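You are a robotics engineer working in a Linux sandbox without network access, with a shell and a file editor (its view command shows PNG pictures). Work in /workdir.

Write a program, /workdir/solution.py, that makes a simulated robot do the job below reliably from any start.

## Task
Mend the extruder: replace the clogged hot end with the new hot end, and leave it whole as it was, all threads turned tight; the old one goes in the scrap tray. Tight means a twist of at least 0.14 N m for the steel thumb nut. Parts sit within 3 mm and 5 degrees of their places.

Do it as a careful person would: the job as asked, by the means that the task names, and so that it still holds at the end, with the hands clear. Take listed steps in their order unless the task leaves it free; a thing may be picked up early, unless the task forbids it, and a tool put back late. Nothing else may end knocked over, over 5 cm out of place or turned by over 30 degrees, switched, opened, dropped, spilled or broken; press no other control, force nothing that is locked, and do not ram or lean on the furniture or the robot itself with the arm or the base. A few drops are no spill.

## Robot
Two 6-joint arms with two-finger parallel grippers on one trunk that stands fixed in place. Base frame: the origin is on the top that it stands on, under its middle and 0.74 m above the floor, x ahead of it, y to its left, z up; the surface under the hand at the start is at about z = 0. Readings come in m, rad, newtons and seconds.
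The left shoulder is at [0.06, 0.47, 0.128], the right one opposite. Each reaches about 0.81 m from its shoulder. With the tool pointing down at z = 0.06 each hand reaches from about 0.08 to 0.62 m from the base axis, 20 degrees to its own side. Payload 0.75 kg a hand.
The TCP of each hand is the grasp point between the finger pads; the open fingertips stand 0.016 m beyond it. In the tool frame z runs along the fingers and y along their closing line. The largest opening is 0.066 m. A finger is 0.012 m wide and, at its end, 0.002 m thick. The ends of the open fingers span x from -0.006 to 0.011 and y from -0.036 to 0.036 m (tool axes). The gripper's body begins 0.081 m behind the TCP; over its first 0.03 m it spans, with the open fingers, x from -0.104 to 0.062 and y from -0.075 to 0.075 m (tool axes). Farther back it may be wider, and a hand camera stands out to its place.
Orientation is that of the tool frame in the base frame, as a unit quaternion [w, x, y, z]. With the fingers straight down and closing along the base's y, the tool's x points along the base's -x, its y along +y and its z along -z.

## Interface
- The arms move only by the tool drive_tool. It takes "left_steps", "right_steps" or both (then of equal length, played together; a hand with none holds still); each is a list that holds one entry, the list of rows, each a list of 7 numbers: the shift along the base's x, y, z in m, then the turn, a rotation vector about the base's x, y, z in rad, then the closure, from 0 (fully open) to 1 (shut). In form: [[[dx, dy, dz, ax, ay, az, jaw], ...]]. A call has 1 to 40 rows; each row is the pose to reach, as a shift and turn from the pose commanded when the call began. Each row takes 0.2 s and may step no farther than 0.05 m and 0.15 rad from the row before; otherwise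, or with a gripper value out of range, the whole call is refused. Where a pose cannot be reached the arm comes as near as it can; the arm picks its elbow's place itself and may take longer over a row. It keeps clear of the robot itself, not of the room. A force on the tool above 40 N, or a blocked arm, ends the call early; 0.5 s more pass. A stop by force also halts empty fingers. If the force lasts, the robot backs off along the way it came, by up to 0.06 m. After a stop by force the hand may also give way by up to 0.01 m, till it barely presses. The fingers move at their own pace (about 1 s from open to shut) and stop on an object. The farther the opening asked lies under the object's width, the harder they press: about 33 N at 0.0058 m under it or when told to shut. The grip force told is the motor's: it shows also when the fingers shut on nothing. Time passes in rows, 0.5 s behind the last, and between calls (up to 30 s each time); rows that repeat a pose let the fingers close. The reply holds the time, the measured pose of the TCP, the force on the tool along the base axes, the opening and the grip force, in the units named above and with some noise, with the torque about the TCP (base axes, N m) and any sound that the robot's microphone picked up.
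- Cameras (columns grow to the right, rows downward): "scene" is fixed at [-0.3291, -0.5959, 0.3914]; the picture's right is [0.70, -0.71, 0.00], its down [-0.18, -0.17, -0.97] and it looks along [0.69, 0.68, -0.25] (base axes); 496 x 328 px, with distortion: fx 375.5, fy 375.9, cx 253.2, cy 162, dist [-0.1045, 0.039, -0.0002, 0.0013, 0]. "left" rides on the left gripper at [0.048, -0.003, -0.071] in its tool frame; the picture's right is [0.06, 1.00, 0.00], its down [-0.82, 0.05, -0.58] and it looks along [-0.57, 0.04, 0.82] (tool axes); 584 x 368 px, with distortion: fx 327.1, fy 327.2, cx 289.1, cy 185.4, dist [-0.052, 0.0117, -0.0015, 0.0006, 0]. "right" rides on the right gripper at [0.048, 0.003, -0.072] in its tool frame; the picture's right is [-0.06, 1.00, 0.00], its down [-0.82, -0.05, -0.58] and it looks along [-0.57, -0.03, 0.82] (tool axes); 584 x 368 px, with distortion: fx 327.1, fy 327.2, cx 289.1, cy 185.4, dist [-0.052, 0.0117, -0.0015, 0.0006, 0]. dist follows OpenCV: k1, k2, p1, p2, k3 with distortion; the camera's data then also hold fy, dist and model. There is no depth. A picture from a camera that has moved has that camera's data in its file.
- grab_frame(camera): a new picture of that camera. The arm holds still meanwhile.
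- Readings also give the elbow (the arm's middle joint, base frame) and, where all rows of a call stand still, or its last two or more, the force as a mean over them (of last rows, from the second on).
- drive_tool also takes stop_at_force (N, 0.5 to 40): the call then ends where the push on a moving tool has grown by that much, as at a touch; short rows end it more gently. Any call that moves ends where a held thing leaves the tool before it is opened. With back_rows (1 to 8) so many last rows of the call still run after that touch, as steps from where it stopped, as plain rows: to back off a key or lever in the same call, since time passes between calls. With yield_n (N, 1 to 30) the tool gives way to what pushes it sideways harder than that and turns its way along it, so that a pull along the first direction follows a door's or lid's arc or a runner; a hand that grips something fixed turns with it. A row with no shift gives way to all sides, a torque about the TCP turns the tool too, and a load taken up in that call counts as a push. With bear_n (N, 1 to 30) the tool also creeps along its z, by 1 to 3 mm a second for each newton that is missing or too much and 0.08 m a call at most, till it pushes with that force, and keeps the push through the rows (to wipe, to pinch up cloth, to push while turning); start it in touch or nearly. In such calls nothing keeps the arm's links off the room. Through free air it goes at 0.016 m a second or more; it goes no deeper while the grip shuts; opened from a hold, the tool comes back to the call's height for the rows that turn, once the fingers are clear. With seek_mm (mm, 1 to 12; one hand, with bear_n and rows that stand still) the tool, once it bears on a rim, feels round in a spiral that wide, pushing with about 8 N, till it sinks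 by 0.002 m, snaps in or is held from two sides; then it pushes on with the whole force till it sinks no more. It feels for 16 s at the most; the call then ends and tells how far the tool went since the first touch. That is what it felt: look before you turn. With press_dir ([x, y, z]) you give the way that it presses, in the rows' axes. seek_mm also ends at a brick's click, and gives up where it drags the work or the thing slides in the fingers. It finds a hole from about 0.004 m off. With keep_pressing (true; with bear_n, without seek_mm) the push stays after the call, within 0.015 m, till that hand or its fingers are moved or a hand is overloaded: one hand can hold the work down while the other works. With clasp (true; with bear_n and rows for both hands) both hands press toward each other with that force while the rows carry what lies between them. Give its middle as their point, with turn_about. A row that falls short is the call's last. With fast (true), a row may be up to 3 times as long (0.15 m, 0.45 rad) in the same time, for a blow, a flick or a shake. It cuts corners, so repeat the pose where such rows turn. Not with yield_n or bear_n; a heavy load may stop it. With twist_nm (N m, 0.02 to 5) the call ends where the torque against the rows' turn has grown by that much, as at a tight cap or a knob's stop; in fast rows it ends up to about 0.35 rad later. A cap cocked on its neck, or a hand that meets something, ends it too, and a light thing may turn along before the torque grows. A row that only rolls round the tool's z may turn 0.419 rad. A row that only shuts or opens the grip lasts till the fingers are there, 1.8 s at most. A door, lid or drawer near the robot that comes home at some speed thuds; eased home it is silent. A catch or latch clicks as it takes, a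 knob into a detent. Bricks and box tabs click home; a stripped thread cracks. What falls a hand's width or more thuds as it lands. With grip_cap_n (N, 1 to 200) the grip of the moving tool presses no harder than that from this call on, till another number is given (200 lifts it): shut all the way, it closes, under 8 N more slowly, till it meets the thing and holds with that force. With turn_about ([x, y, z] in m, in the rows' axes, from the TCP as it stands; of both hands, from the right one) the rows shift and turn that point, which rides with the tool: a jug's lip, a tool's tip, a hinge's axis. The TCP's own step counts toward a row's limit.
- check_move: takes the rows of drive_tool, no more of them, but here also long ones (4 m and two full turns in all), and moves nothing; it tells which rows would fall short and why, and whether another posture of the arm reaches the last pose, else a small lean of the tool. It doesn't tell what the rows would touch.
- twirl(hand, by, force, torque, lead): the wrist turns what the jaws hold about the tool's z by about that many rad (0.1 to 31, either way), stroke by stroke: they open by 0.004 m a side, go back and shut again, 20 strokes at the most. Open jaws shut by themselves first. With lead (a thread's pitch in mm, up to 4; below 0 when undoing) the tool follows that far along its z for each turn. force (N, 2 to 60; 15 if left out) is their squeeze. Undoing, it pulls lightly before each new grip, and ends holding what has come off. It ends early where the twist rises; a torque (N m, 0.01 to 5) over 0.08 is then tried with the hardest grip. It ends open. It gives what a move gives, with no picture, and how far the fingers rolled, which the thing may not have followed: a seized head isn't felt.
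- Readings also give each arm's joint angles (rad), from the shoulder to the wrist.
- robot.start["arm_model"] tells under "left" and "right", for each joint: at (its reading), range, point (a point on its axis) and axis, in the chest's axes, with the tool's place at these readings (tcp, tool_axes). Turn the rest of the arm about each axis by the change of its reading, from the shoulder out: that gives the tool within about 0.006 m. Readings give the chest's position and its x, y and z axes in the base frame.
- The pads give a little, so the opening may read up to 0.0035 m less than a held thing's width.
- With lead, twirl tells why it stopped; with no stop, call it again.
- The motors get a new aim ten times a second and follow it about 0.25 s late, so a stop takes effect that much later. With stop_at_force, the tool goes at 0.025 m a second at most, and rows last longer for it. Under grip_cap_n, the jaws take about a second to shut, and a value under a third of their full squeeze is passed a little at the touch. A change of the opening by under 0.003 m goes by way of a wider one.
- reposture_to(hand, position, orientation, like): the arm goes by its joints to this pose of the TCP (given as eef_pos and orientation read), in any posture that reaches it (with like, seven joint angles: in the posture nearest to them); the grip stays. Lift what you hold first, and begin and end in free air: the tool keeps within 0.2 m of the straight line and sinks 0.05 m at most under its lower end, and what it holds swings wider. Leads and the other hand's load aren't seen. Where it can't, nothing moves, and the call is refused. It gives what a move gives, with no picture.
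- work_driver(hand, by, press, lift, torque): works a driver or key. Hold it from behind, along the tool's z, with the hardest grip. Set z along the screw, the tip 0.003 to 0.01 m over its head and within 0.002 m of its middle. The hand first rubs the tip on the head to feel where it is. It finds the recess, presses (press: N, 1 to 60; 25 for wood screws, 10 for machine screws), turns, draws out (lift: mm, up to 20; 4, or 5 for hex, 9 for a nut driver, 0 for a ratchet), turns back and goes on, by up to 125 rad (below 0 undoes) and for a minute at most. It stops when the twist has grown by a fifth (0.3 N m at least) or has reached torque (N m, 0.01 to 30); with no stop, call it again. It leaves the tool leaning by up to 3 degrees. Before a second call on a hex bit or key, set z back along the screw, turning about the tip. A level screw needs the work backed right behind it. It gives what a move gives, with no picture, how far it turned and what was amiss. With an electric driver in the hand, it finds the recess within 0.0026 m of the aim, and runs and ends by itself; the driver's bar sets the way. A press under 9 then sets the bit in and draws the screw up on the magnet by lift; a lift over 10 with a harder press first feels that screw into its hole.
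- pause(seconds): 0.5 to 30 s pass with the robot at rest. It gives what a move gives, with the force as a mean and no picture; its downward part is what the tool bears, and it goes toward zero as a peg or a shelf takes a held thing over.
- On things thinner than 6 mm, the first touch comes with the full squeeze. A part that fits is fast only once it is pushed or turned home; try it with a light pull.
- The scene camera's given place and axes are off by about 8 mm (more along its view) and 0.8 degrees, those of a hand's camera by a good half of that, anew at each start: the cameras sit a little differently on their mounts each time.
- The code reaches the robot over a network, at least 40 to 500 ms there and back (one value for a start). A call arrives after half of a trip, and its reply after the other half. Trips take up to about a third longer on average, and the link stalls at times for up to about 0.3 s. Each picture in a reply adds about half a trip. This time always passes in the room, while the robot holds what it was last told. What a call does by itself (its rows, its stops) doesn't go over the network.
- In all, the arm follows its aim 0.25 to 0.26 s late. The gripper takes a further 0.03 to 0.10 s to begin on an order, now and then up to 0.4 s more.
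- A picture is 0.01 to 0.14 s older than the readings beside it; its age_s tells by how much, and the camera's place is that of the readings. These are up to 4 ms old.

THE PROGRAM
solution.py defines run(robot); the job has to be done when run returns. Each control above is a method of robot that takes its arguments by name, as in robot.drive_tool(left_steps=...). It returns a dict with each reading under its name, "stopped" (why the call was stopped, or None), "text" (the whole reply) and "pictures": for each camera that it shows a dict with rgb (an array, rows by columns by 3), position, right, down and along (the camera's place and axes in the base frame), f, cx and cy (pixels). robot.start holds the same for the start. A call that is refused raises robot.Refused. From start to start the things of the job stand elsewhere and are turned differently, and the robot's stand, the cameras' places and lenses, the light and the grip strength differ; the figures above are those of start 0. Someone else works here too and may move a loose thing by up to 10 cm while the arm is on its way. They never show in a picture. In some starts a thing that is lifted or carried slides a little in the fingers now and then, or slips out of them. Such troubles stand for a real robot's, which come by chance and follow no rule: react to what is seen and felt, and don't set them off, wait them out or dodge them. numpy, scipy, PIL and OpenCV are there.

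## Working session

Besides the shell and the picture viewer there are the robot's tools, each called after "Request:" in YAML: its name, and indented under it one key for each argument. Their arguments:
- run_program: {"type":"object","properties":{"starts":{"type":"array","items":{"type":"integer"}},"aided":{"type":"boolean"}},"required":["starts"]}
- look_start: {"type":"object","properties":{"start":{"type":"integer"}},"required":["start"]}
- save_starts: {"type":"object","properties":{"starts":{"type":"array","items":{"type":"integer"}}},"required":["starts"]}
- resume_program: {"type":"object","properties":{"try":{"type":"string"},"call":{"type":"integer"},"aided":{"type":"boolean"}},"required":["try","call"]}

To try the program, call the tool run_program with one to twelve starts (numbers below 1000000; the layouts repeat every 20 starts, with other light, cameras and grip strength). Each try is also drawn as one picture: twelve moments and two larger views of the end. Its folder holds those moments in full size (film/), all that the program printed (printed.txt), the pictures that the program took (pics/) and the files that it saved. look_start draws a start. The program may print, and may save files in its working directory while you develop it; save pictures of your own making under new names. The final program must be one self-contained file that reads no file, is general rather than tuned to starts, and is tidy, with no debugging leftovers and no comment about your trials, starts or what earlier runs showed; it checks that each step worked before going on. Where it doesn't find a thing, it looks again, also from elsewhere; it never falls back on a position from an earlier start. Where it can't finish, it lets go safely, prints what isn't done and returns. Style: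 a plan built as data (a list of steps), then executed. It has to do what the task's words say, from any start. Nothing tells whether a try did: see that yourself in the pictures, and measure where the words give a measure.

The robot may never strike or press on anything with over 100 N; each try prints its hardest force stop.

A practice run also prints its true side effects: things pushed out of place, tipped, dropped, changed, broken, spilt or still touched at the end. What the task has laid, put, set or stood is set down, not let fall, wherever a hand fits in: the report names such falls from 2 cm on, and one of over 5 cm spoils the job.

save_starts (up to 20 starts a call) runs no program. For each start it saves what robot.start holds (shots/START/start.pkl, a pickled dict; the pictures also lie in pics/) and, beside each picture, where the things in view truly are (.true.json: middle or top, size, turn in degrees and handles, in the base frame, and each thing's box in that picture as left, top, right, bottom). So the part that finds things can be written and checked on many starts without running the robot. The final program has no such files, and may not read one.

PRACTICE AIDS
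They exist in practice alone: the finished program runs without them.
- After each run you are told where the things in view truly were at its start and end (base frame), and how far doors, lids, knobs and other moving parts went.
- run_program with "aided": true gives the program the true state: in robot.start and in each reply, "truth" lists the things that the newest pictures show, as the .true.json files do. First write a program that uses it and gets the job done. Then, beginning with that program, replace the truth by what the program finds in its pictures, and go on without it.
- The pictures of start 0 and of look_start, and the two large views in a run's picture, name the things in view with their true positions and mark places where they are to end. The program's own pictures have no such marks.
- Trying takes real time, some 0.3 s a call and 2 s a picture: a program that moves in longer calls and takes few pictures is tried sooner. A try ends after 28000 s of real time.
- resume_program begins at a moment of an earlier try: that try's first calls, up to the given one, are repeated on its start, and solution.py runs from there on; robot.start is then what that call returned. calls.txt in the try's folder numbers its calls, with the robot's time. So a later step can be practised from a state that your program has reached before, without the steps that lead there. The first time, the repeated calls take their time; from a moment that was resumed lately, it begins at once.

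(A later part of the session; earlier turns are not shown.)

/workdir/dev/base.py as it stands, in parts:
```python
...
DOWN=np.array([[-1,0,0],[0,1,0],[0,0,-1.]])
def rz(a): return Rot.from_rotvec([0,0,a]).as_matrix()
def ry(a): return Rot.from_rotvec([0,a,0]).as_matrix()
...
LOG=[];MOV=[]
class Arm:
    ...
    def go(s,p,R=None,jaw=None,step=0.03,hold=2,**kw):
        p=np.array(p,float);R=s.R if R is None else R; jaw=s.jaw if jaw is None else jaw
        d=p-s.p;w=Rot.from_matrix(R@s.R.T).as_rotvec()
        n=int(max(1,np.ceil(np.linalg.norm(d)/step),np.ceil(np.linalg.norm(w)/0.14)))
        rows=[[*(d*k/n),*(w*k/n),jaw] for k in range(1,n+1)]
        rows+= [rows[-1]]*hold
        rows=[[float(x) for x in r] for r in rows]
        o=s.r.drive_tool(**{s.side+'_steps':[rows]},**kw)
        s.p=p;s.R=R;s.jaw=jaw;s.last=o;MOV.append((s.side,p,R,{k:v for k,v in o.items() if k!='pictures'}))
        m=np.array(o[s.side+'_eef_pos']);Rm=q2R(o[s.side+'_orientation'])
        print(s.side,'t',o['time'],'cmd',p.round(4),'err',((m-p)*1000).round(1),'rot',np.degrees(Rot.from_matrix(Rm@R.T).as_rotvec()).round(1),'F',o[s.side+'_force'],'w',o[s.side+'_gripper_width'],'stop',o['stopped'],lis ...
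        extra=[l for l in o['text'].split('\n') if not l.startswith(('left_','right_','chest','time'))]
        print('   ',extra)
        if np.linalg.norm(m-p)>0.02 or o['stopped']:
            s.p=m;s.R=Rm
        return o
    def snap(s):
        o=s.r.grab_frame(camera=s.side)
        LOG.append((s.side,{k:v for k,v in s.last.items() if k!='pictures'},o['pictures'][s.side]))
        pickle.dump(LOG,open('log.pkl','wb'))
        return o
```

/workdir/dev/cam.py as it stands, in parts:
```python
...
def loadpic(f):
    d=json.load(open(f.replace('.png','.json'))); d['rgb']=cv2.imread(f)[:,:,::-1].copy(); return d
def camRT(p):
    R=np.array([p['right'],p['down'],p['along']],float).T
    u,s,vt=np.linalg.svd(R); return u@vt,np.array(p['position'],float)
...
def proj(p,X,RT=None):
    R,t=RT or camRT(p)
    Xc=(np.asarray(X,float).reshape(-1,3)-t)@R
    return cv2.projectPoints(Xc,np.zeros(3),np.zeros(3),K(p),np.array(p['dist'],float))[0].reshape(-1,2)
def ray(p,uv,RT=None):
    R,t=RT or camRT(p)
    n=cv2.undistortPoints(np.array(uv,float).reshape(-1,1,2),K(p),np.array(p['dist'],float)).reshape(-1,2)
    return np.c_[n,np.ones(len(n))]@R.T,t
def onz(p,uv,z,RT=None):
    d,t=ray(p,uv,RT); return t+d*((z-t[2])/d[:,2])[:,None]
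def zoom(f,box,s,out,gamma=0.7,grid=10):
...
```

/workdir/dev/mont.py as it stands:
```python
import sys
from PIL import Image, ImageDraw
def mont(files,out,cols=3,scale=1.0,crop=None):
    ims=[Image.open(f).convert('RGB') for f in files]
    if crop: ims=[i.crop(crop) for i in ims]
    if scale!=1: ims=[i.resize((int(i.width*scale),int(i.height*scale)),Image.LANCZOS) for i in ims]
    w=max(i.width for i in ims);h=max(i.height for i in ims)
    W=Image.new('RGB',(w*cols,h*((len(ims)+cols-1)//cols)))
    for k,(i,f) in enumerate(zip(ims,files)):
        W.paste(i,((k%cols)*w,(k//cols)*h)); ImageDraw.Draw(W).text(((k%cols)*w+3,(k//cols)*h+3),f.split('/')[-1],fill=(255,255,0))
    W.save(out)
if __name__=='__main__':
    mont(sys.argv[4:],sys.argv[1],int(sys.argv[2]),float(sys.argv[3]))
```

```bash
cd /workdir; cat > dev/kin.py <<'E'
import numpy as np
from scipy.spatial.transform import Rotation as Rot
J=[0,1,3,4,5,6]
class Kin:
    def __init__(s,m,chest=(0,0,0.128)):
        s.q0=np.array(m['at'])[J];s.P=np.array(m['point'])[J]+chest;s.A=np.array(m['axis'])[J];s.A/=np.linalg.norm(s.A,axis=1)[:,None]
        s.p0=np.array(m['tcp'])+chest;u,_,vt=np.linalg.svd(np.array(m['tool_axes']).T);s.R0=u@vt
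        s.lim=np.array(m['range'])[J]
    def fk(s,q,jac=False):
        R=np.eye(3);t=np.zeros(3);ax=[];pt=[]
        for i in range(6):
            ax.append(R@s.A[i]);pt.append(R@s.P[i]+t)
            r=Rot.from_rotvec(s.A[i]*(q[i]-s.q0[i])).as_matrix()
            t=R@(s.P[i]-r@s.P[i])+t;R=R@r
        p=R@s.p0+t;R=R@s.R0
        if not jac: return p,R
        ax=np.array(ax);pt=np.array(pt)
        return p,R,np.r_[np.cross(ax,p-pt).T,ax.T]
    def ik(s,p,R,q):
        q=np.array(q,float)
        for _ in range(30):
            a,B,Jm=s.fk(q,True)
            e=np.r_[p-a,Rot.from_matrix(R@B.T).as_rotvec()]
            if np.abs(e).max()<1e-7:break
            q+=np.linalg.solve(Jm.T@Jm+1e-6*np.eye(6),Jm.T@e)
        return q
def q2R(q): return Rot.from_quat([q[1],q[2],q[3],q[0]]).as_matrix()
E
python3 - <<'E'
import sys,pickle; sys.path.insert(0,'dev')
from kin import *
np.set_printoptions(suppress=True,linewidth=200,precision=1)
import matplotlib
E
python3 - <<'E'
import sys,pickle; sys.path.insert(0,'dev')
from kin import *
np.set_printoptions(suppress=True,linewidth=200,precision=1)
am,M=pickle.load(open('runs/005_start0/mov.pkl','rb'))
k=Kin(am['right'])
for i,(sd,p,R,o) in enumerate(M):
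    if sd!='right':continue
    q=np.array(o['right_joint angles'])[J];pf,Rf,Jm=k.fk(q,True)
    pm=np.array(o['right_eef_pos']);Rm=q2R(o['right_orientation'])
    qc=k.ik(p,R,q);qm=k.ik(pm,Rm,q)
    tau=Jm.T@np.r_[o['right_force'],o['right_ft_torque']]
    if i<38 or 69<=i<101 and i%2 or 143<=i<160: print(i,o['time'],(p*1000).round(0),'err',(pm-p)*1000,'fk',(pf-pm)*1000,'dq mrad',(q-qc)*1000,'tau*10',tau*10)
E
```

```text
1 5.5 [ 220. -160.  190.] err [-1.4 -0.8  3.5] fk [-0.1 -0.4 -0.5] dq mrad [ 3.9 -8.3 -0.3 -2.8  6.8  2.7] tau*10 [  1.8 -11.8 -12.    0.8   0.4  -0.1]
2 10.3 [ 220. -160.  190.] err [-1.5 -1.2  2.3] fk [0.  0.1 0.4] dq mrad [ 3.9 -8.3  0.7 -2.8  4.8  2.7] tau*10 [-1.6 -6.1 -4.8 -0.5  1.4 -0.1]
3 15.2 [ 220. -160.  190.] err [-1.5 -1.3  1.8] fk [ 0.2 -0.  -0.4] dq mrad [ 3.9 -6.3  2.7 -3.8  3.8  2.7] tau*10 [ 0.6 -4.9 -4.9  0.9  0.5  0.3]
4 19.9 [ 220. -160.  190.] err [-1.5 -1.4  1.3] fk [0.2 0.1 0.1] dq mrad [ 3.9 -6.3  2.7 -3.8  3.8  2.7] tau*10 [ 2.7 -3.   0.8  1.9  3.   0.1]
5 21.1 [ 222. -160.  190.] err [-2.8 -1.5  0.5] fk [ 0.1 -0.   0.2] dq mrad [ 6.9 -7.3  6.2 -3.8  3.2  7.8] tau*10 [ 2.2  0.7 12.4  1.8  7.2  0.3]
6 22.4 [ 224. -160.  190.] err [-2.8 -2.2 -0.3] fk [-0.2  0.  -0. ] dq mrad [ 7.  -7.3  9.8 -3.8  2.7  7.9] tau*10 [ 3.5 -1.3 12.7  2.1  9.6  0.1]
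7 23.6 [ 226. -160.  190.] err [-4.  -2.5 -0.6] fk [ 0.2 -0.2 -0.4] dq mrad [ 8.  -8.3 13.4 -3.8  2.1 10.9] tau*10 [ 1.7  4.3 19.6  1.  10.5  0.1]
8 24.8 [ 228. -160.  190.] err [-2.7 -2.9 -0.6] fk [-0.2 -0.3 -0.6] dq mrad [ 5.  -8.4 14.  -3.8  1.6  5.9] tau*10 [ 0.1  5.1 21.1  0.7 10.1  0.1]
9 26.0 [ 230. -160.  190.] err [-2.9 -2.4 -0.4] fk [-0.  -0.2 -0.4] dq mrad [ 6.  -7.5 11.7 -3.8  2.   6.9] tau*10 [ 0.2  5.3 23.4  0.2 11.  -0.1]
10 27.2 [ 232. -160.  190.] err [-2.8 -2.1 -0.1] fk [ 0.1 -0.1 -0.3] dq mrad [ 5.9 -7.7 10.4 -3.8  1.4  6.8] tau*10 [ 3.6  2.6 15.3  2.3  7.8  0. ]
11 28.4 [ 234. -160.  190.] err [-2.4 -2.3  0. ] fk [-0.3  0.2 -0.3] dq mrad [ 5.9 -6.8  9.2 -3.8  2.8  6.7] tau*10 [-0.6  5.4 22.5  0.2 10.5  0.4]
12 29.7 [ 236. -160.  190.] err [-3.4 -2.5 -0.4] fk [ 0.2  0.2 -0. ] dq mrad [ 6.7 -8.  11.  -3.8  2.1  7.6] tau*10 [-0.1  2.9 19.1  0.  10.9  0.4]
13 30.9 [ 234. -160.  190.] err [-1.3 -2.4 -0.2] fk [ 0.1  0.1 -0.2] dq mrad [ 1.9 -4.8  7.2 -3.8  2.8  2.7] tau*10 [-3.   5.1 19.9 -1.4  9.1 -0.1]
14 32.1 [ 232. -160.  190.] err [ 0.  -1.9 -0.3] fk [-0.4  0.3 -0.1] dq mrad [ 0.9 -1.7  3.4 -3.8  3.4 -0.2] tau*10 [-2.   0.9  7.2 -0.5  3.3  0.4]
15 33.3 [ 230. -160.  190.] err [ 0.8 -1.2 -0.2] fk [-0.1  0.1 -0.2] dq mrad [-1.   1.5 -0.3 -3.8  4.  -2.1] tau*10 [ 1.8 -1.5 -7.9  1.  -3.7 -0. ]
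16 34.5 [ 228. -160.  190.] err [ 0.6  0.  -0.3] fk [-0.1  0.1 -0.1] dq mrad [ 1.   4.6 -4.  -3.8  4.6 -0.1] tau*10 [-0.5 -1.8 -9.6 -0.1 -6.5 -0.3]
17 35.7 [ 226. -160.  190.] err [ 1.2  0.6 -0.4] fk [ 0.1  0.2 -0. ] dq mrad [ 0.   7.7 -7.6 -3.8  5.1 -1.1] tau*10 [ -0.8   1.1 -14.1  -0.2 -10.6  -0.2]
18 37.0 [ 224. -160.  190.] err [ 0.6  0.3 -2. ] fk [-0.3  0.1 -0.5] dq mrad [ 2.  10.7 -4.2 -3.8  5.7  0.9] tau*10 [ -2.2   0.2 -19.8  -1.1 -13.1  -0.1]
19 38.2 [ 222. -160.  190.] err [ 0.8  0.2 -2.8] fk [ 0.2 -0.   0.2] dq mrad [-0.1  9.7 -2.8 -3.8  3.2  0.8] tau*10 [ -0.9   1.5 -18.9  -1.  -13.3  -0.2]
20 39.4 [ 220. -160.  190.] err [ 0.1  0.8 -2.7] fk [-0.2  0.2 -0.4] dq mrad [ 3.9 10.7 -2.3 -3.8  1.8  2.7] tau*10 [ -0.4   0.6 -23.3  -0.3 -14.4  -0.1]
21 40.6 [ 218. -160.  190.] err [ 0.9 -0.1 -2.8] fk [-0.3  0.1  0. ] dq mrad [ 0.7  8.7 -0.8 -3.8  2.3 -0.4] tau*10 [ -1.7   1.1 -21.4  -1.  -13.7   0.2]
22 41.8 [ 216. -160.  190.] err [ 1.6  0.4 -2.6] fk [-0.2 -0.5 -0.1] dq mrad [-1.4  9.6 -2.2 -3.8  2.8 -0.5] tau*10 [  3.   -2.5 -22.5   1.7 -12.    0.1]
23 43.0 [ 214. -160.  190.] err [ 1.2  0.1 -2.8] fk [ 0.2 -0.2  0.3] dq mrad [-1.5  9.5 -2.6 -3.8  3.3 -1.7] tau*10 [  0.2   0.7 -23.1  -0.1 -14.3  -0.3]
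24 44.2 [ 212. -160.  190.] err [ 1.4 -0.4 -2.7] fk [-0.4  0.2  0.4] dq mrad [-0.7  8.4 -1.9 -3.8  3.7 -1.8] tau*10 [ -1.   -0.1 -20.2  -0.8 -11.9  -0.2]
25 45.4 [ 210. -160.  190.] err [ 1.5  0.  -1.9] fk [-0.2  0.3  0. ] dq mrad [-0.9  8.2 -3.2 -3.8  2.2 -0.1] tau*10 [ -2.8  -0.5 -21.2  -1.7 -13.1   0.2]
26 46.6 [ 208. -160.  190.] err [ 1.3  0.4 -2.1] fk [ 0.1 -0.1  0. ] dq mrad [-1.2  9.  -3.5 -3.8  2.6 -0.3] tau*10 [  1.9   1.  -24.6   0.9 -16.7   0.3]
27 47.9 [ 206. -160.  190.] err [ 1.5  0.6 -2. ] fk [ 0.1 -0.1  0. ] dq mrad [-1.5  9.8 -4.7 -3.8  3.1 -0.6] tau*10 [  2.4   0.1 -22.4   1.6 -14.7  -0.2]
28 49.1 [ 204. -160.  190.] err [ 1.5 -0.5 -2.3] fk [ 0.  -0.2 -0. ] dq mrad [-2.7  7.6 -0.8 -3.8  3.5 -1.9] tau*10 [  2.2   1.3 -20.    1.2 -12.7  -0.3]
29 50.3 [ 206. -160.  190.] err [-0.5 -0.5 -2.3] fk [-0.1  0.3 -0. ] dq mrad [ 3.5  4.8  2.3 -3.8  1.1  3.4] tau*10 [ -0.6   0.7 -13.   -0.   -7.4   0.2]
30 51.5 [ 208. -160.  190.] err [-1.5 -0.9 -2.3] fk [-0.2  0.2 -0. ] dq mrad [ 5.8  2.   5.5 -3.8  0.6  6.7] tau*10 [  3.2  -1.7 -11.    1.9  -4.8  -0.1]
31 52.8 [ 210. -160.  190.] err [-1.7 -1.7 -2.3] fk [ 0.2 -0.  -0. ] dq mrad [ 4.1 -0.8  8.8 -3.8  0.2  6.9] tau*10 [ 0.3  1.4 -3.6  0.4 -2.   0.2]
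32 54.0 [ 212. -160.  190.] err [-2.5 -2.3 -2. ] fk [-0.1  0.1 -0.3] dq mrad [ 6.3 -3.6 12.1 -3.8 -0.3  7.2] tau*10 [ 1.3  4.8  8.1  0.8  3.4 -0. ]
33 55.2 [ 214. -160.  190.] err [-1.9 -3.4 -2. ] fk [ 0.1 -0.1 -0.3] dq mrad [ 2.5 -6.5 15.4 -3.8 -0.7  5.3] tau*10 [ 0.7  3.6 15.4  0.5  8.9  0.3]
34 56.4 [ 216. -160.  190.] err [-2.  -3.5 -1.2] fk [0.1 0.1 0.1] dq mrad [ 2.6 -9.4 14.8 -3.8 -1.2  3.5] tau*10 [ 1.4  2.1 17.8  0.7 10.5 -0.1]
35 57.6 [ 218. -160.  190.] err [-2.5 -3.1 -0.8] fk [ 0.2 -0.2 -0.1] dq mrad [  3.7 -10.3  15.2  -3.8  -1.7   4.6] tau*10 [ 2.3  6.4 21.4  1.5 10.6  0.2]
36 58.8 [ 220. -160.  190.] err [-1.5 -3.2 -0.5] fk [0.  0.1 0. ] dq mrad [  1.9 -10.3  13.7  -3.8  -2.2   2.7] tau*10 [-1.4 -0.9 16.3 -1.  10.6 -0.1]
37 60.1 [ 220. -158.  190.] err [-0.4 -3.2 -0.3] fk [-0.2 -0.1 -0.2] dq mrad [ -0.8 -10.1  13.5  -3.8  -3.3   0.1] tau*10 [ 0.3  5.1 22.8 -0.2 11.  -0.4]
69 99.0 [ 220. -160.  192.] err [-1.1 -3.1 -1.5] fk [-0.4  0.  -0.4] dq mrad [ 1.9 -9.4 17.4 -3.8 -6.8  0.7] tau*10 [ 0.7  4.  19.   0.8  8.8  0.1]
71 101.4 [ 220. -160.  196.] err [-0.9 -2.3 -1. ] fk [-0.1  0.1 -0.1] dq mrad [ 1.9 -7.9 13.  -3.8 -6.   0.7] tau*10 [-3.7  5.9 21.4 -2.1  9.6  0.2]
73 103.8 [ 220. -160.  200.] err [-1.1 -2.6 -2.3] fk [-0.1  0.   0.1] dq mrad [ 1.9 -6.5 14.8 -3.8 -5.2  0.7] tau*10 [-0.8  8.3 20.4 -0.1  7.   0.3]
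75 106.2 [ 220. -160.  204.] err [-1.7 -2.4 -3.5] fk [-0.3 -0.2  0. ] dq mrad [ 3.9 -5.3 17.8 -3.8 -6.3  2.7] tau*10 [-2.5  8.3 19.5 -1.1  6.9 -0.1]
77 108.7 [ 220. -160.  204.] err [-1.7 -2.5 -2.1] fk [-0.3 -0.1  0.1] dq mrad [ 3.9 -5.3 12.8 -3.8 -0.3  2.7] tau*10 [ 0.4  7.4 16.9  0.5  8.1  0.2]
79 111.1 [ 220. -160.  200.] err [-0.8 -0.6  2. ] fk [-0.2 -0.   0. ] dq mrad [ 3.9 -6.5  0.8 -3.8  1.8  2.7] tau*10 [ -4.6  -6.3 -11.   -2.8  -2.1  -0. ]
81 113.5 [ 220. -160.  196.] err [-0.7 -0.7  2.1] fk [-0.3  0.1  0.3] dq mrad [ 3.9 -7.9  1.  -3.8  1.   2.7] tau*10 [  1.3  -7.7 -16.6   0.6  -5.1  -0.1]
83 116.0 [ 220. -160.  192.] err [-0.8 -1.   2.2] fk [-0.4 -0.   0.1] dq mrad [ 3.9 -9.4  3.4 -3.8  0.2  2.7] tau*10 [ -2.1  -8.2 -12.4  -1.5  -1.6  -0.3]
85 118.4 [ 220. -160.  188.] err [-0.6 -0.5  3.9] fk [-0.4 -0.2  0.3] dq mrad [  3.9 -11.2  -1.   -3.8   3.3   2.7] tau*10 [ 0.1 -7.4 -6.4 -0.1  1.7  0.1]
87 120.8 [ 220. -160.  184.] err [-0.5 -0.7  4.4] fk [0.3 0.1 0.1] dq mrad [  1.9 -11.1  -2.2  -3.8   2.5   2.8] tau*10 [  1.5 -10.  -11.2   0.7  -0.1   0.3]
89 123.3 [ 220. -160.  180.] err [-0.3 -0.3  4.5] fk [ 0.2 -0.1 -0. ] dq mrad [ 1.9 -9.1 -4.3 -3.8  4.6  2.8] tau*10 [  1.9  -9.2 -11.4   1.1  -0.7  -0. ]
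91 125.7 [ 220. -160.  176.] err [-0.2  0.   4.4] fk [ 0.1 -0.5  0.2] dq mrad [  1.9 -10.4  -3.2  -3.8   3.7   2.8] tau*10 [-0.8 -7.4 -5.5 -1.   2.4 -0.3]
93 128.1 [ 220. -160.  176.] err [-0.3  0.   1.9] fk [-0.3  0.1 -0.5] dq mrad [ 3.9 -6.4  2.8 -3.8 -4.3  2.8] tau*10 [ 2.3 -4.3 -5.   0.8 -1.8 -0.4]
95 130.6 [ 220. -160.  180.] err [-1.4 -1.9 -1.9] fk [-0.3 -0.1 -0.7] dq mrad [ 3.9 -4.1 13.7 -3.8 -5.4  2.8] tau*10 [2.2 3.4 7.8 1.5 1.3 0.1]
97 133.0 [ 220. -160.  184.] err [-1.6 -2.1 -3.9] fk [-0.2 -0.  -0. ] dq mrad [ 3.9 -2.1 15.8 -3.8 -6.5  2.8] tau*10 [-1.2  7.8 14.6 -0.7  3.4 -0.3]
99 135.4 [ 220. -160.  188.] err [-1.7 -2.1 -4.5] fk [ 0.1  0.3 -0.2] dq mrad [ 3.9 -0.2 16.  -3.8 -7.7  2.7] tau*10 [-2.   8.2 13.7 -1.1  2.8  0. ]
143 189.7 [ 227. -233.  183.] err [-1.6  1.6 -1.5] fk [ 0.1 -0.   0.2] dq mrad [ 2.9  4.7 -0.4  6.5 -0.3  3.9] tau*10 [  0.9   1.9 -20.7   1.3 -15.7   0.3]
144 191.5 [ 227. -233.  183.] err [-1.7  1.2 -1.6] fk [0.  0.2 0. ] dq mrad [ 2.9  4.7  0.6  6.5 -0.3  3.9] tau*10 [ -1.8   0.1 -18.8  -0.6 -12.7  -0.1]
145 193.6 [ 246. -164.  255.] err [-0.4 -0.  -7.9] fk [-0.2  0.1  0.6] dq mrad [ 1.6 13.5  6.8 -0.3  3.4 -2.4] tau*10 [-1.7 10.8  3.4  0.1 -2.2  0.4]
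146 195.3 [ 246. -164.  255.] err [-0.3  0.3 -7.3] fk [-0.3 -0.2  0. ] dq mrad [ 1.6 13.5  6.8 -0.3  3.4 -2.4] tau*10 [-0.4 13.   8.8  0.7  0.3  0. ]
147 197.6 [ 107. -118.  194.] err [ 0.2 -2.1  4.7] fk [-0.4 -0.1 -0.1] dq mrad [  5.3 -13.7  -0.3 -10.5   6.9   8. ] tau*10 [  1.8  -9.1 -11.1   0.4  -0.6  -0.3]
148 199.4 [ 107. -118.  194.] err [ 0.1 -2.2  4.3] fk [-0.3 -0.   0.3] dq mrad [  5.3 -13.7  -0.3 -10.5   6.9   8. ] tau*10 [-0.1 -9.6 -9.4 -0.8  0.2 -0.3]
149 201.7 [ 106. -269.  234.] err [0.9 1.9 2.7] fk [-0.2  0.1 -0.2] dq mrad [  5.6   4.4 -11.3  -6.5   1.5   8.9] tau*10 [ -1.8  -3.6 -19.1  -0.5 -10.3  -0.1]
150 203.5 [ 106. -269.  234.] err [0.2 1.3 2.7] fk [-0.3 -0.3  0. ] dq mrad [ 7.6  0.4 -9.3 -6.5  3.5  9.9] tau*10 [ -1.9  -1.1 -13.4  -0.7  -9.6  -0.1]
151 206.9 [299. -55. 235.] err [-1.5 -3.3 -0.9] fk [0.1 0.2 0.7] dq mrad [  1.2 -14.5  23.9  -5.1  -7.6   4.5] tau*10 [ 6.5 10.9 27.3  0.8 18.3 -0.2]
152 208.7 [299. -55. 235.] err [-1.4 -3.1 -0.7] fk [-0.   0.   0.5] dq mrad [  1.2 -14.5  23.9  -5.1  -7.6   4.5] tau*10 [-1.7  9.2 25.4 -2.3 17.9  0.4]
153 210.6 [ 244. -169.  205.] err [-0.2  3.2 -3.7] fk [0.2 0.4 0.2] dq mrad [ 6.2 16.9 -9.  -0.7  1.1  7.6] tau*10 [ -2.3   1.3 -20.3   0.  -13.1   0.1]
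154 212.4 [ 244. -169.  205.] err [-0.8  2.5 -4.1] fk [ 0.  -0.   0.3] dq mrad [ 6.2 13.9 -4.  -0.7  1.1  7.6] tau*10 [ -2.7  -0.5 -19.7  -0.1 -11.7   0.1]
155 214.0 [ 172. -157.  206.] err [ 0.9  1.1 -1.5] fk [ 0.3 -0.2 -0.1] dq mrad [-0.9  9.6 -5.1 -3.   3.4 -1.7] tau*10 [  2.6  -4.7 -22.9   1.7 -11.    0.5]
156 215.8 [ 172. -157.  206.] err [ 0.9  0.9 -1.6] fk [0.4 0.3 0.1] dq mrad [-0.9  9.6 -5.1 -3.   1.4 -1.7] tau*10 [  0.6  -0.6 -19.    0.1 -10.4  -0.3]
157 217.7 [ 145. -144.  187.] err [-0.4  0.1 -1.6] fk [-0.1 -0.1  0. ] dq mrad [ 5.4  7.5 -3.9 -7.   6.8 13.3] tau*10 [ -0.9  -1.6 -21.8   0.7 -11.9   0.1]
158 219.5 [ 145. -144.  187.] err [-0.5 -0.2 -1.7] fk [0.6 0.1 0.1] dq mrad [ 3.4  7.5 -3.9 -7.   6.8 13.3] tau*10 [ -2.7  -2.2 -22.9   0.1 -12.8   0.3]
159 222.1 [ 275. -285.  207.] err [ 0.5 -1.1 -3.6] fk [-0.1  0.  -0.2] dq mrad [-7.1  6.6  6.2  4.6 -3.  -3.4] tau*10 [ 0.1  7.7  2.8  1.1 -5.6  0.5]Traceback (most recent call last):
  File "<stdin>", line 4, in <module>
ModuleNotFoundError: No module named 'matplotlib'
```

```bash
cd /workdir
python3 - <<'E'
s=open('dev/base.py').read()
s=s.replace("print(s.side,'t'","log(s.side,'t'").replace("print('   ',extra)","log('   ',extra)").replace("LOG=[]","def log(*a): print(*a,file=open('log.txt','a'))\nLOG=[]")
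s=s.replace("if np.linalg.norm(m-p)>0.02 or o['stopped']:","if 'out of reach' in o['text'] or o['stopped']:")
s=s.replace("        pickle.dump(LOG,open('log.pkl','wb'))\n","")
open('dev/base.py','w').write(s)
E
cat dev/base.py > solution.py; cat >> solution.py <<'E'
def run(robot):
    T={t['name']:t for t in robot.start['truth']}
    S=np.array(T['motor unit']['centre']);S[2]=0
    L=Arm(robot,'left');A=Arm(robot,'right')
    rng=np.random.default_rng(1)
    for a,b,sg in [(A,L,-1),(L,A,1)]:
        b.go([0.22,-sg*0.33,0.30],DOWN)
        a.go(S+[-0.02,sg*0.04,0.26],DOWN);a.snap()
        for j in [0.3,0.6,0.8,1.0,0]:
            a.go(a.p,jaw=j,hold=5);a.snap()
        for k in range(16):
            yaw=[0,0,0,0,0.5,1.0,1.57,2.3,3.0,1.57,0,-.5,-1.0,-1.57,0,0][k]*(1 if sg<0 else -1)*-1
            p=S+[rng.uniform(-.05,.01),sg*rng.uniform(0,.06),rng.uniform(.19,.23)]
            tilt=Rot.from_rotvec([rng.uniform(-.15,.15),rng.uniform(-.15,.15),0]).as_matrix()
            if k>=14: tilt=ry(-0.5);p=S+[-.06,sg*0.03*(k-13),.17]
            a.go(p,tilt@rz(yaw)@DOWN);a.snap()
        c=S+[-0.01,sg*0.04,0.19]
        for d in [(1,0,0),(-1,0,0),(0,1,0),(0,-1,0),(0,0,1),(0,0,-.5)]:
            a.go(c+np.array(d)*0.025,DOWN);a.go(c);a.snap()
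        a.go(c+[0,0,.1])
    pickle.dump((robot.start['arm_model'],T,LOG),open('log.pkl','wb'))
E
python3 - <<'E'
import json
for s in range(0,20,3):
    for c in ['left','right']:
        d=json.load(open(f'shots/{s}/pics/000_{c}.json'));print(s,c,d['f'],d['fy'],d['cx'],d['cy'],d['dist'],d['age_s'])
E
```

```text
0 left 327.1 327.2 289.1 185.4 [-0.052, 0.0117, -0.0015, 0.0006, 0] 0.032
0 right 327.1 327.2 289.1 185.4 [-0.052, 0.0117, -0.0015, 0.0006, 0] 0.046
3 left 327.1 327.2 289.1 185.4 [-0.052, 0.0117, -0.0015, 0.0006, 0] 0.024
3 right 327.1 327.2 289.1 185.4 [-0.052, 0.0117, -0.0015, 0.0006, 0] 0.037
6 left 327.1 327.2 289.1 185.4 [-0.052, 0.0117, -0.0015, 0.0006, 0] 0.048
6 right 327.1 327.2 289.1 185.4 [-0.052, 0.0117, -0.0015, 0.0006, 0] 0.035
9 left 327.1 327.2 289.1 185.4 [-0.052, 0.0117, -0.0015, 0.0006, 0] 0.104
9 right 327.1 327.2 289.1 185.4 [-0.052, 0.0117, -0.0015, 0.0006, 0] 0.098
12 left 327.1 327.2 289.1 185.4 [-0.052, 0.0117, -0.0015, 0.0006, 0] 0.022
12 right 327.1 327.2 289.1 185.4 [-0.052, 0.0117, -0.0015, 0.0006, 0] 0.019
15 left 327.1 327.2 289.1 185.4 [-0.052, 0.0117, -0.0015, 0.0006, 0] 0.045
15 right 327.1 327.2 289.1 185.4 [-0.052, 0.0117, -0.0015, 0.0006, 0] 0.029
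18 left 327.1 327.2 289.1 185.4 [-0.052, 0.0117, -0.0015, 0.0006, 0] 0.03
18 right 327.1 327.2 289.1 185.4 [-0.052, 0.0117, -0.0015, 0.0006, 0] 0.024
```

Request:
run_program:
  starts: [2,11,6]
  aided: true

```text
start 2: the program ran to its end; ended at 126 s after 128 calls; force stops 0; side effects: none; picture: runs/006_start2/film.png
truly, at the start (base frame, m): new hot end middle [0.145, -0.151, 0.011], turned -96.0 degrees; clamp plate middle [0.148, -0.04, 0.086], turned -90.0 degrees; motor unit middle [0.15, -0.04, 0.117], turned -90.0 degrees; steel thumb nut middle [0.152, 0.012, 0.104], turned -90.0 degrees; steel thumb nut middle [0.152, -0.092, 0.104], turned -90.0 degrees; scrap top [0.157, 0.249, 0.004], turned -90.0 degrees; extruder leaflet middle [0.433, -0.097, 0.133], turned -86.0 degrees; scrap tray middle [0.157, 0.249, 0.018], turned -90.0 degrees
truly, at the end (base frame, m): new hot end middle [0.145, -0.151, 0.011], turned -96.0 degrees; clamp plate middle [0.148, -0.04, 0.086], turned -90.0 degrees; motor unit middle [0.15, -0.04, 0.117], turned -90.0 degrees; steel thumb nut middle [0.152, 0.012, 0.104], turned -90.0 degrees; steel thumb nut middle [0.152, -0.092, 0.104], turned -90.0 degrees; scrap top [0.157, 0.249, 0.004], turned -90.0 degrees; extruder leaflet middle [0.433, -0.097, 0.133], turned -86.0 degrees; scrap tray middle [0.157, 0.249, 0.018], turned -90.0 degrees; yellow filament spool middle [0.45, -0.54, 0.03], turned -65.0 degrees

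start 11: the program ran to its end; ended at 145 s after 128 calls; force stops 0; side effects: none; picture: runs/006_start11/film.png
truly, at the start (base frame, m): new hot end middle [0.364, -0.081, 0.011], turned -51.0 degrees; clamp plate middle [0.248, -0.04, 0.086], turned -90.0 degrees; motor unit middle [0.25, -0.04, 0.117], turned -90.0 degrees; steel thumb nut middle [0.252, 0.012, 0.104], turned -90.0 degrees; steel thumb nut middle [0.252, -0.092, 0.104], turned -90.0 degrees; clogged hot end middle [0.24, -0.04, 0.06], turned -90.0 degrees; scrap top [0.195, 0.2, 0.004], turned -96.0 degrees; scrap tray middle [0.195, 0.2, 0.018], turned -96.0 degrees; extruder leaflet middle [0.541, -0.089, 0.133], turned -80.0 degrees
truly, at the end (base frame, m): new hot end middle [0.364, -0.081, 0.011], turned -51.0 degrees; clamp plate middle [0.248, -0.04, 0.086], turned -90.0 degrees; motor unit middle [0.25, -0.04, 0.117], turned -90.0 degrees; steel thumb nut middle [0.252, 0.012, 0.104], turned -90.0 degrees; steel thumb nut middle [0.252, -0.092, 0.104], turned -90.0 degrees; clogged hot end middle [0.24, -0.04, 0.06], turned -90.0 degrees; scrap top [0.195, 0.2, 0.004], turned -96.0 degrees; scrap tray middle [0.195, 0.2, 0.018], turned -96.0 degrees; extruder leaflet middle [0.541, -0.089, 0.133], turned -80.0 degrees

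start 6: the program ran to its end; ended at 143 s after 128 calls; force stops 0; side effects: none; picture: runs/006_start6/film.png
truly, at the start (base frame, m): new hot end middle [0.121, 0.001, 0.011], turned 78.0 degrees; clamp plate middle [0.248, -0.09, 0.086], turned -90.0 degrees; motor unit middle [0.25, -0.09, 0.117], turned -90.0 degrees; steel thumb nut middle [0.252, -0.038, 0.104], turned -90.0 degrees; clogged hot end middle [0.24, -0.09, 0.06], turned -90.0 degrees; scrap top [0.195, 0.189, 0.004], turned -89.0 degrees; extruder leaflet middle [0.441, -0.156, 0.133], turned -99.0 degrees; scrap tray middle [0.195, 0.189, 0.018], turned -89.0 degrees
truly, at the end (base frame, m): new hot end middle [0.121, 0.001, 0.011], turned 78.0 degrees; clamp plate middle [0.248, -0.09, 0.086], turned -90.0 degrees; motor unit middle [0.25, -0.09, 0.117], turned -90.0 degrees; steel thumb nut middle [0.252, -0.038, 0.104], turned -90.0 degrees; steel thumb nut middle [0.252, -0.142, 0.104], turned -90.0 degrees; clogged hot end middle [0.24, -0.09, 0.06], turned -90.0 degrees; scrap top [0.195, 0.189, 0.004], turned -89.0 degrees; extruder leaflet middle [0.441, -0.156, 0.133], turned -99.0 degrees; scrap tray middle [0.195, 0.189, 0.018], turned -89.0 degrees
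```

```bash
cd /workdir; python3 - <<'E'
import sys,pickle; sys.path.insert(0,'dev')
from cam import *
am,T,L=pickle.load(open('runs/006_start11/log.pkl','rb'))
ims=[]
for i in [0,2,3,4,10,12,14,19,20]:
    im=(255*(L[i][2]['rgb'][:,:,::-1]/255.)**0.7).astype(np.uint8).copy();cv2.putText(im,f"{i} w={L[i][1]['right_gripper_width']}",(5,15),0,.5,(0,255,255));ims.append(im)
cv2.imwrite('pics/m.png',np.vstack([np.hstack(ims[k:k+3]) for k in (0,3,6)]))
E
```

```text
(no output)
```

View /workdir/pics/m.png

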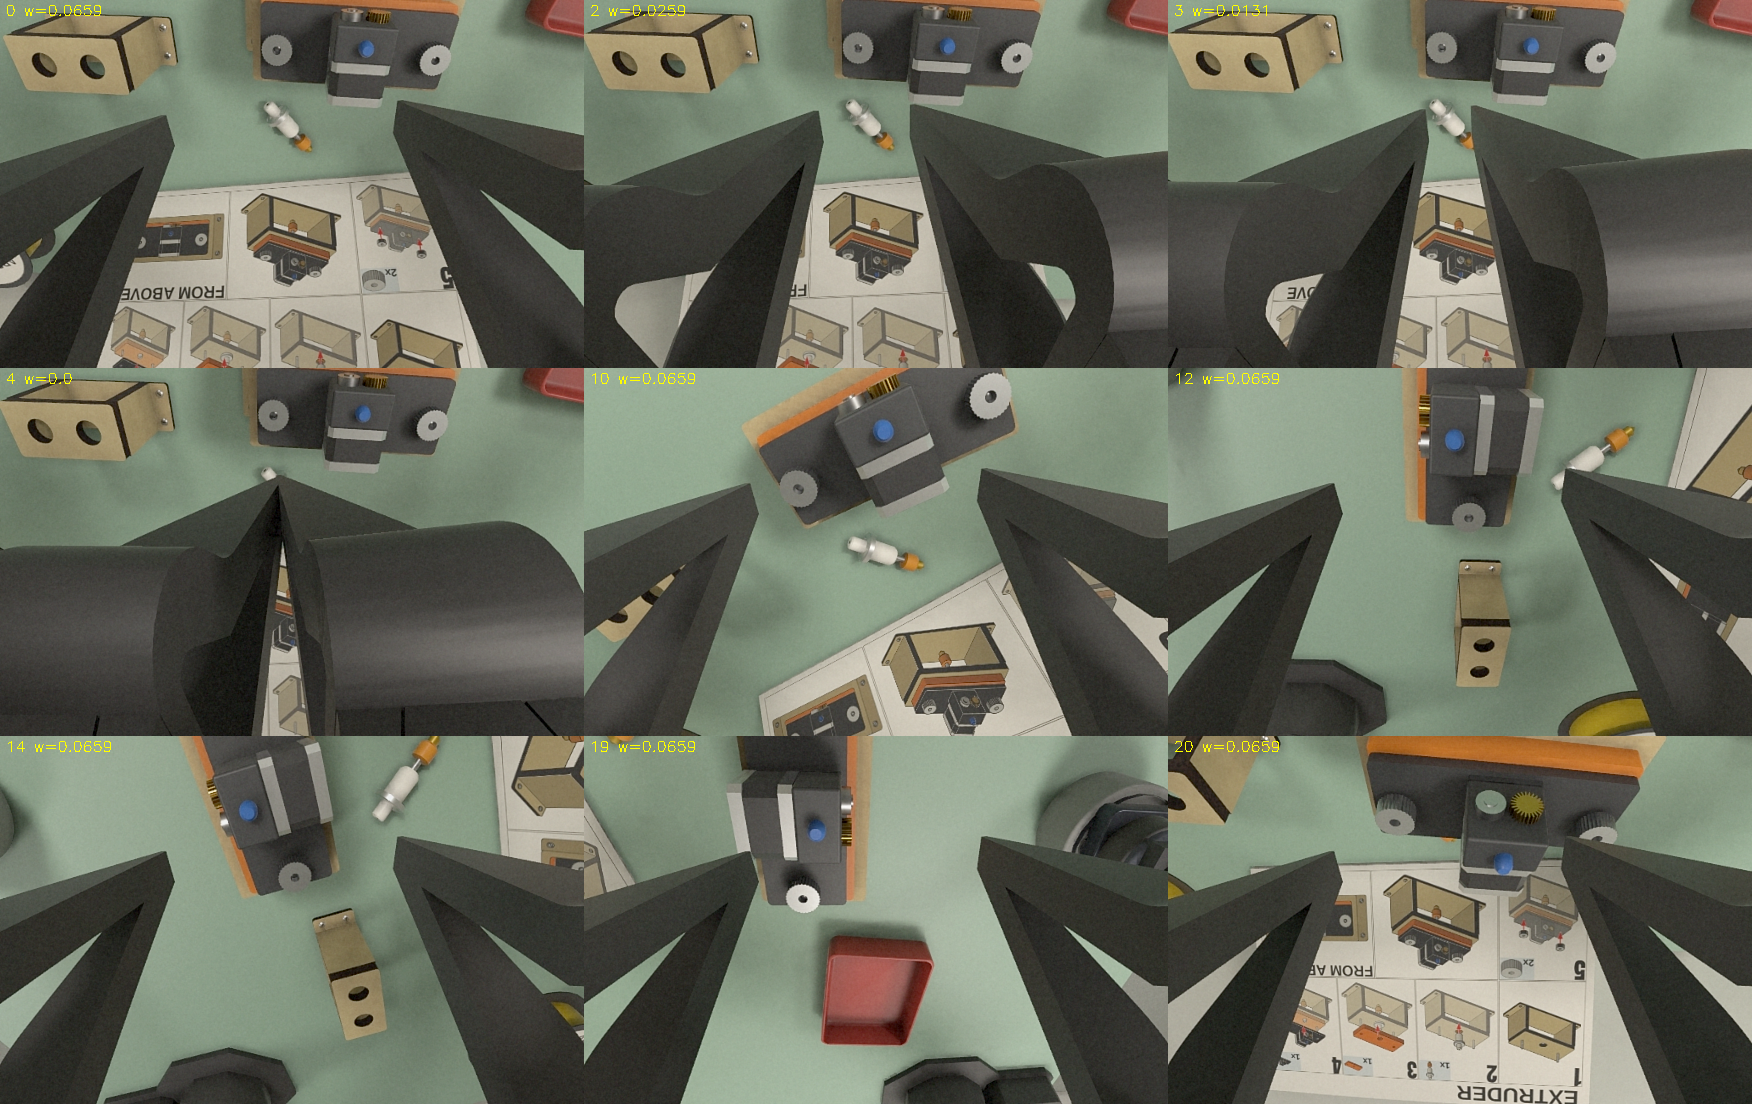

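```bash
cd /workdir; python3 - <<'E'
import sys,pickle; sys.path.insert(0,'dev')
from cam import *
np.set_printoptions(suppress=True,linewidth=200,precision=1)
S=np.array([.3,-.09,0])
p=loadpic('runs/004_start0/pics/028_right.png')
X=np.array([[2,-52,110],[2,52,110],[-29,-62,80],[-29,-62,92],[-27,-62,98],[27,62,98]])/1000+S
uv=np.array([[230,243],[412,238],[203,172],[201,197],[204,206],[0,0]],float)
from scipy.optimize import least_squares
R0,t0=camRT(p)
def f(x):
    RT=(Rot.from_rotvec(x[:3]).as_matrix()@R0,t0+x[3:])
    return np.r_[(proj(p,X[:5],RT)-uv[:5]).ravel(),x[:3]/.03,x[3:]/.004]
x=least_squares(f,np.zeros(6)).x;RT=(Rot.from_rotvec(x[:3]).as_matrix()@R0,t0+x[3:]);print(np.degrees(x[:3]),x[3:]*1000,f(x))
def Z(n,uv,z): print(n,(onz(p,uv,z/1000,RT)-S)*1000)
def Xp(n,uv,x):
    d,t=ray(p,uv,RT);print(n,((t+d*((S[0]+x/1000-t[0])/d[:,0])[:,None])-S)*1000)
Z('base bottom',[(174,53),(453,45)],0)
Z('top front',[(182,162),(413,156)],80)
Z('base rear',[(232,127),(387,124)],3)
Xp('front',[(172,58),(455,51),(196,57),(212,56),(416,51),(431,50),(201,146),(407,140)],-36)
Z('screw',[(187,69),(440,62)],4)
Xp('gear',[(309,241),(295,241),(341,240),(356,240)],-27)
Xp('block',[(290,211),(355,209),(291,277),(363,274)],-21)
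p=loadpic('runs/004_start0/pics/013_right.png')
X=np.array([[2,-52,110],[2,52,110],[-27,-62,98],[-27,62,98],[27,-62,98]])/1000+S
uv=np.array([[199.5,106.5],[439,101.5],[176,38.5],[461,30.5],[195,143]],float)
R0,t0=camRT(p)
x=least_squares(f,np.zeros(6)).x;RT=(Rot.from_rotvec(x[:3]).as_matrix()@R0,t0+x[3:]);print(np.degrees(x[:3]),x[3:]*1000,f(x))
Z('blocktop',[(273,67),(374,65),(275,121),(368,120)],135)
Z('motor top',[(283,122),(361,121),(284,137),(359,135),(285,170),(356,169),(286,182),(356,182)],135)
Z('blue',[(324,99),(312,100),(336,100)],141)
Z('hole',[(193,107),(206,107)],110)
p=loadpic('runs/004_start0/pics/020_right.png');RT=None
Z('rack',[(179,110),(370,106),(192,186),(362,183),(235,150),(315,148),(215,151),(255,151)],70)
Z('rack',[(179,110),(370,106),(192,186),(362,183),(235,150),(315,148),(215,151),(255,151)],80)
Z('rackbase',[(187,68),(370,62)],0)
p=loadpic('runs/004_start0/pics/025_right.png')
a=zoom('runs/004_start0/pics/025_right.png',(200,70,430,190),5,None)
b=zoom('runs/004_start0/pics/023_right.png',(210,40,440,140),5,None)
c=zoom('runs/004_start0/pics/020_right.png',(160,50,390,200),5,None)
cv2.imwrite('pics/m.png',np.vstack([a,b,c]))
E
```

```text
[ 0.1 -1.1  1.3] [-1.5  1.8 -3.8] [ 0.7  1.3 -0.2 -0.3  0.9  1.5  0.9 -2.9 -2.1  0.4  0.  -0.6  0.8 -0.4  0.5 -0.9]
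base bottom [[-38.8 -85.4   0. ]
 [-36.8  87.5   0. ]]
top front [[-41.7 -69.7  80. ]
 [-39.1  45.4  80. ]]
base rear [[ 35.3 -62.5   3. ]
 [ 39.1  63.9   3. ]]
front [[-36.  -87.4   1.1]
 [-36.   87.9   4.4]
 [-36.  -72.3   1.4]
 [-36.  -62.2   1.2]
 [-36.   63.7   3.5]
 [-36.   73.2   3. ]
 [-36.  -62.8  67.3]
 [-36.   45.5  68.4]]
screw [[-29.1 -79.7   4. ]
 [-27.   82.1   4. ]]
gear [[-27.   -8.4 118. ]
 [-27.  -15.1 117.8]
 [-27.    7.  118.1]
 [-27.   14.2 118.4]]
block [[-21.  -17.1  99.8]
 [-21.   16.8 100. ]
 [-21.  -17.7 133.7]
 [-21.   16.8 133.6]]
[-0.6  1.2  1.7] [3.2 2.5 1. ] [ 1.9  0.8 -3.8  2.2 -0.7 -3.5  1.3 -2.2  1.5  3.3 -0.3  0.7  1.   0.8  0.6  0.3]
blocktop [[-20.3 -16.6 135. ]
 [-20.3  17.9 135. ]
 [ -0.6 -16.9 135. ]
 [ -0.5  17.8 135. ]]
motor top [[ -0.2 -13.9 135. ]
 [ -0.1  15.2 135. ]
 [  5.9 -13.8 135. ]
 [  5.5  15.  135. ]
 [ 20.6 -13.9 135. ]
 [ 20.5  15.  135. ]
 [ 26.4 -13.7 135. ]
 [ 26.7  15.5 135. ]]
blue [[-10.6   0.8 141. ]
 [-10.4  -3.3 141. ]
 [-10.2   4.9 141. ]]
hole [[  1.7 -55.8 110. ]
 [  1.9 -49.9 110. ]]
rack [[   7.4 -268.8   70. ]
 [  10.9 -173.3   70. ]
 [  53.3 -272.4   70. ]
 [  56.9 -174.3   70. ]
 [  31.5 -244.    70. ]
 [  32.8 -201.    70. ]
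 [  31.5 -254.9   70. ]
 [  32.7 -233.3   70. ]]
rack [[   3.8 -265.1   80. ]
 [   7.1 -175.7   80. ]
 [  46.7 -268.5   80. ]
 [  50.1 -176.6   80. ]
 [  26.3 -241.8   80. ]
 [  27.6 -201.6   80. ]
 [  26.3 -252.    80. ]
 [  27.5 -231.8   80. ]]
rackbase [[   3.5 -282.4    0. ]
 [   6.9 -159.     0. ]]
```

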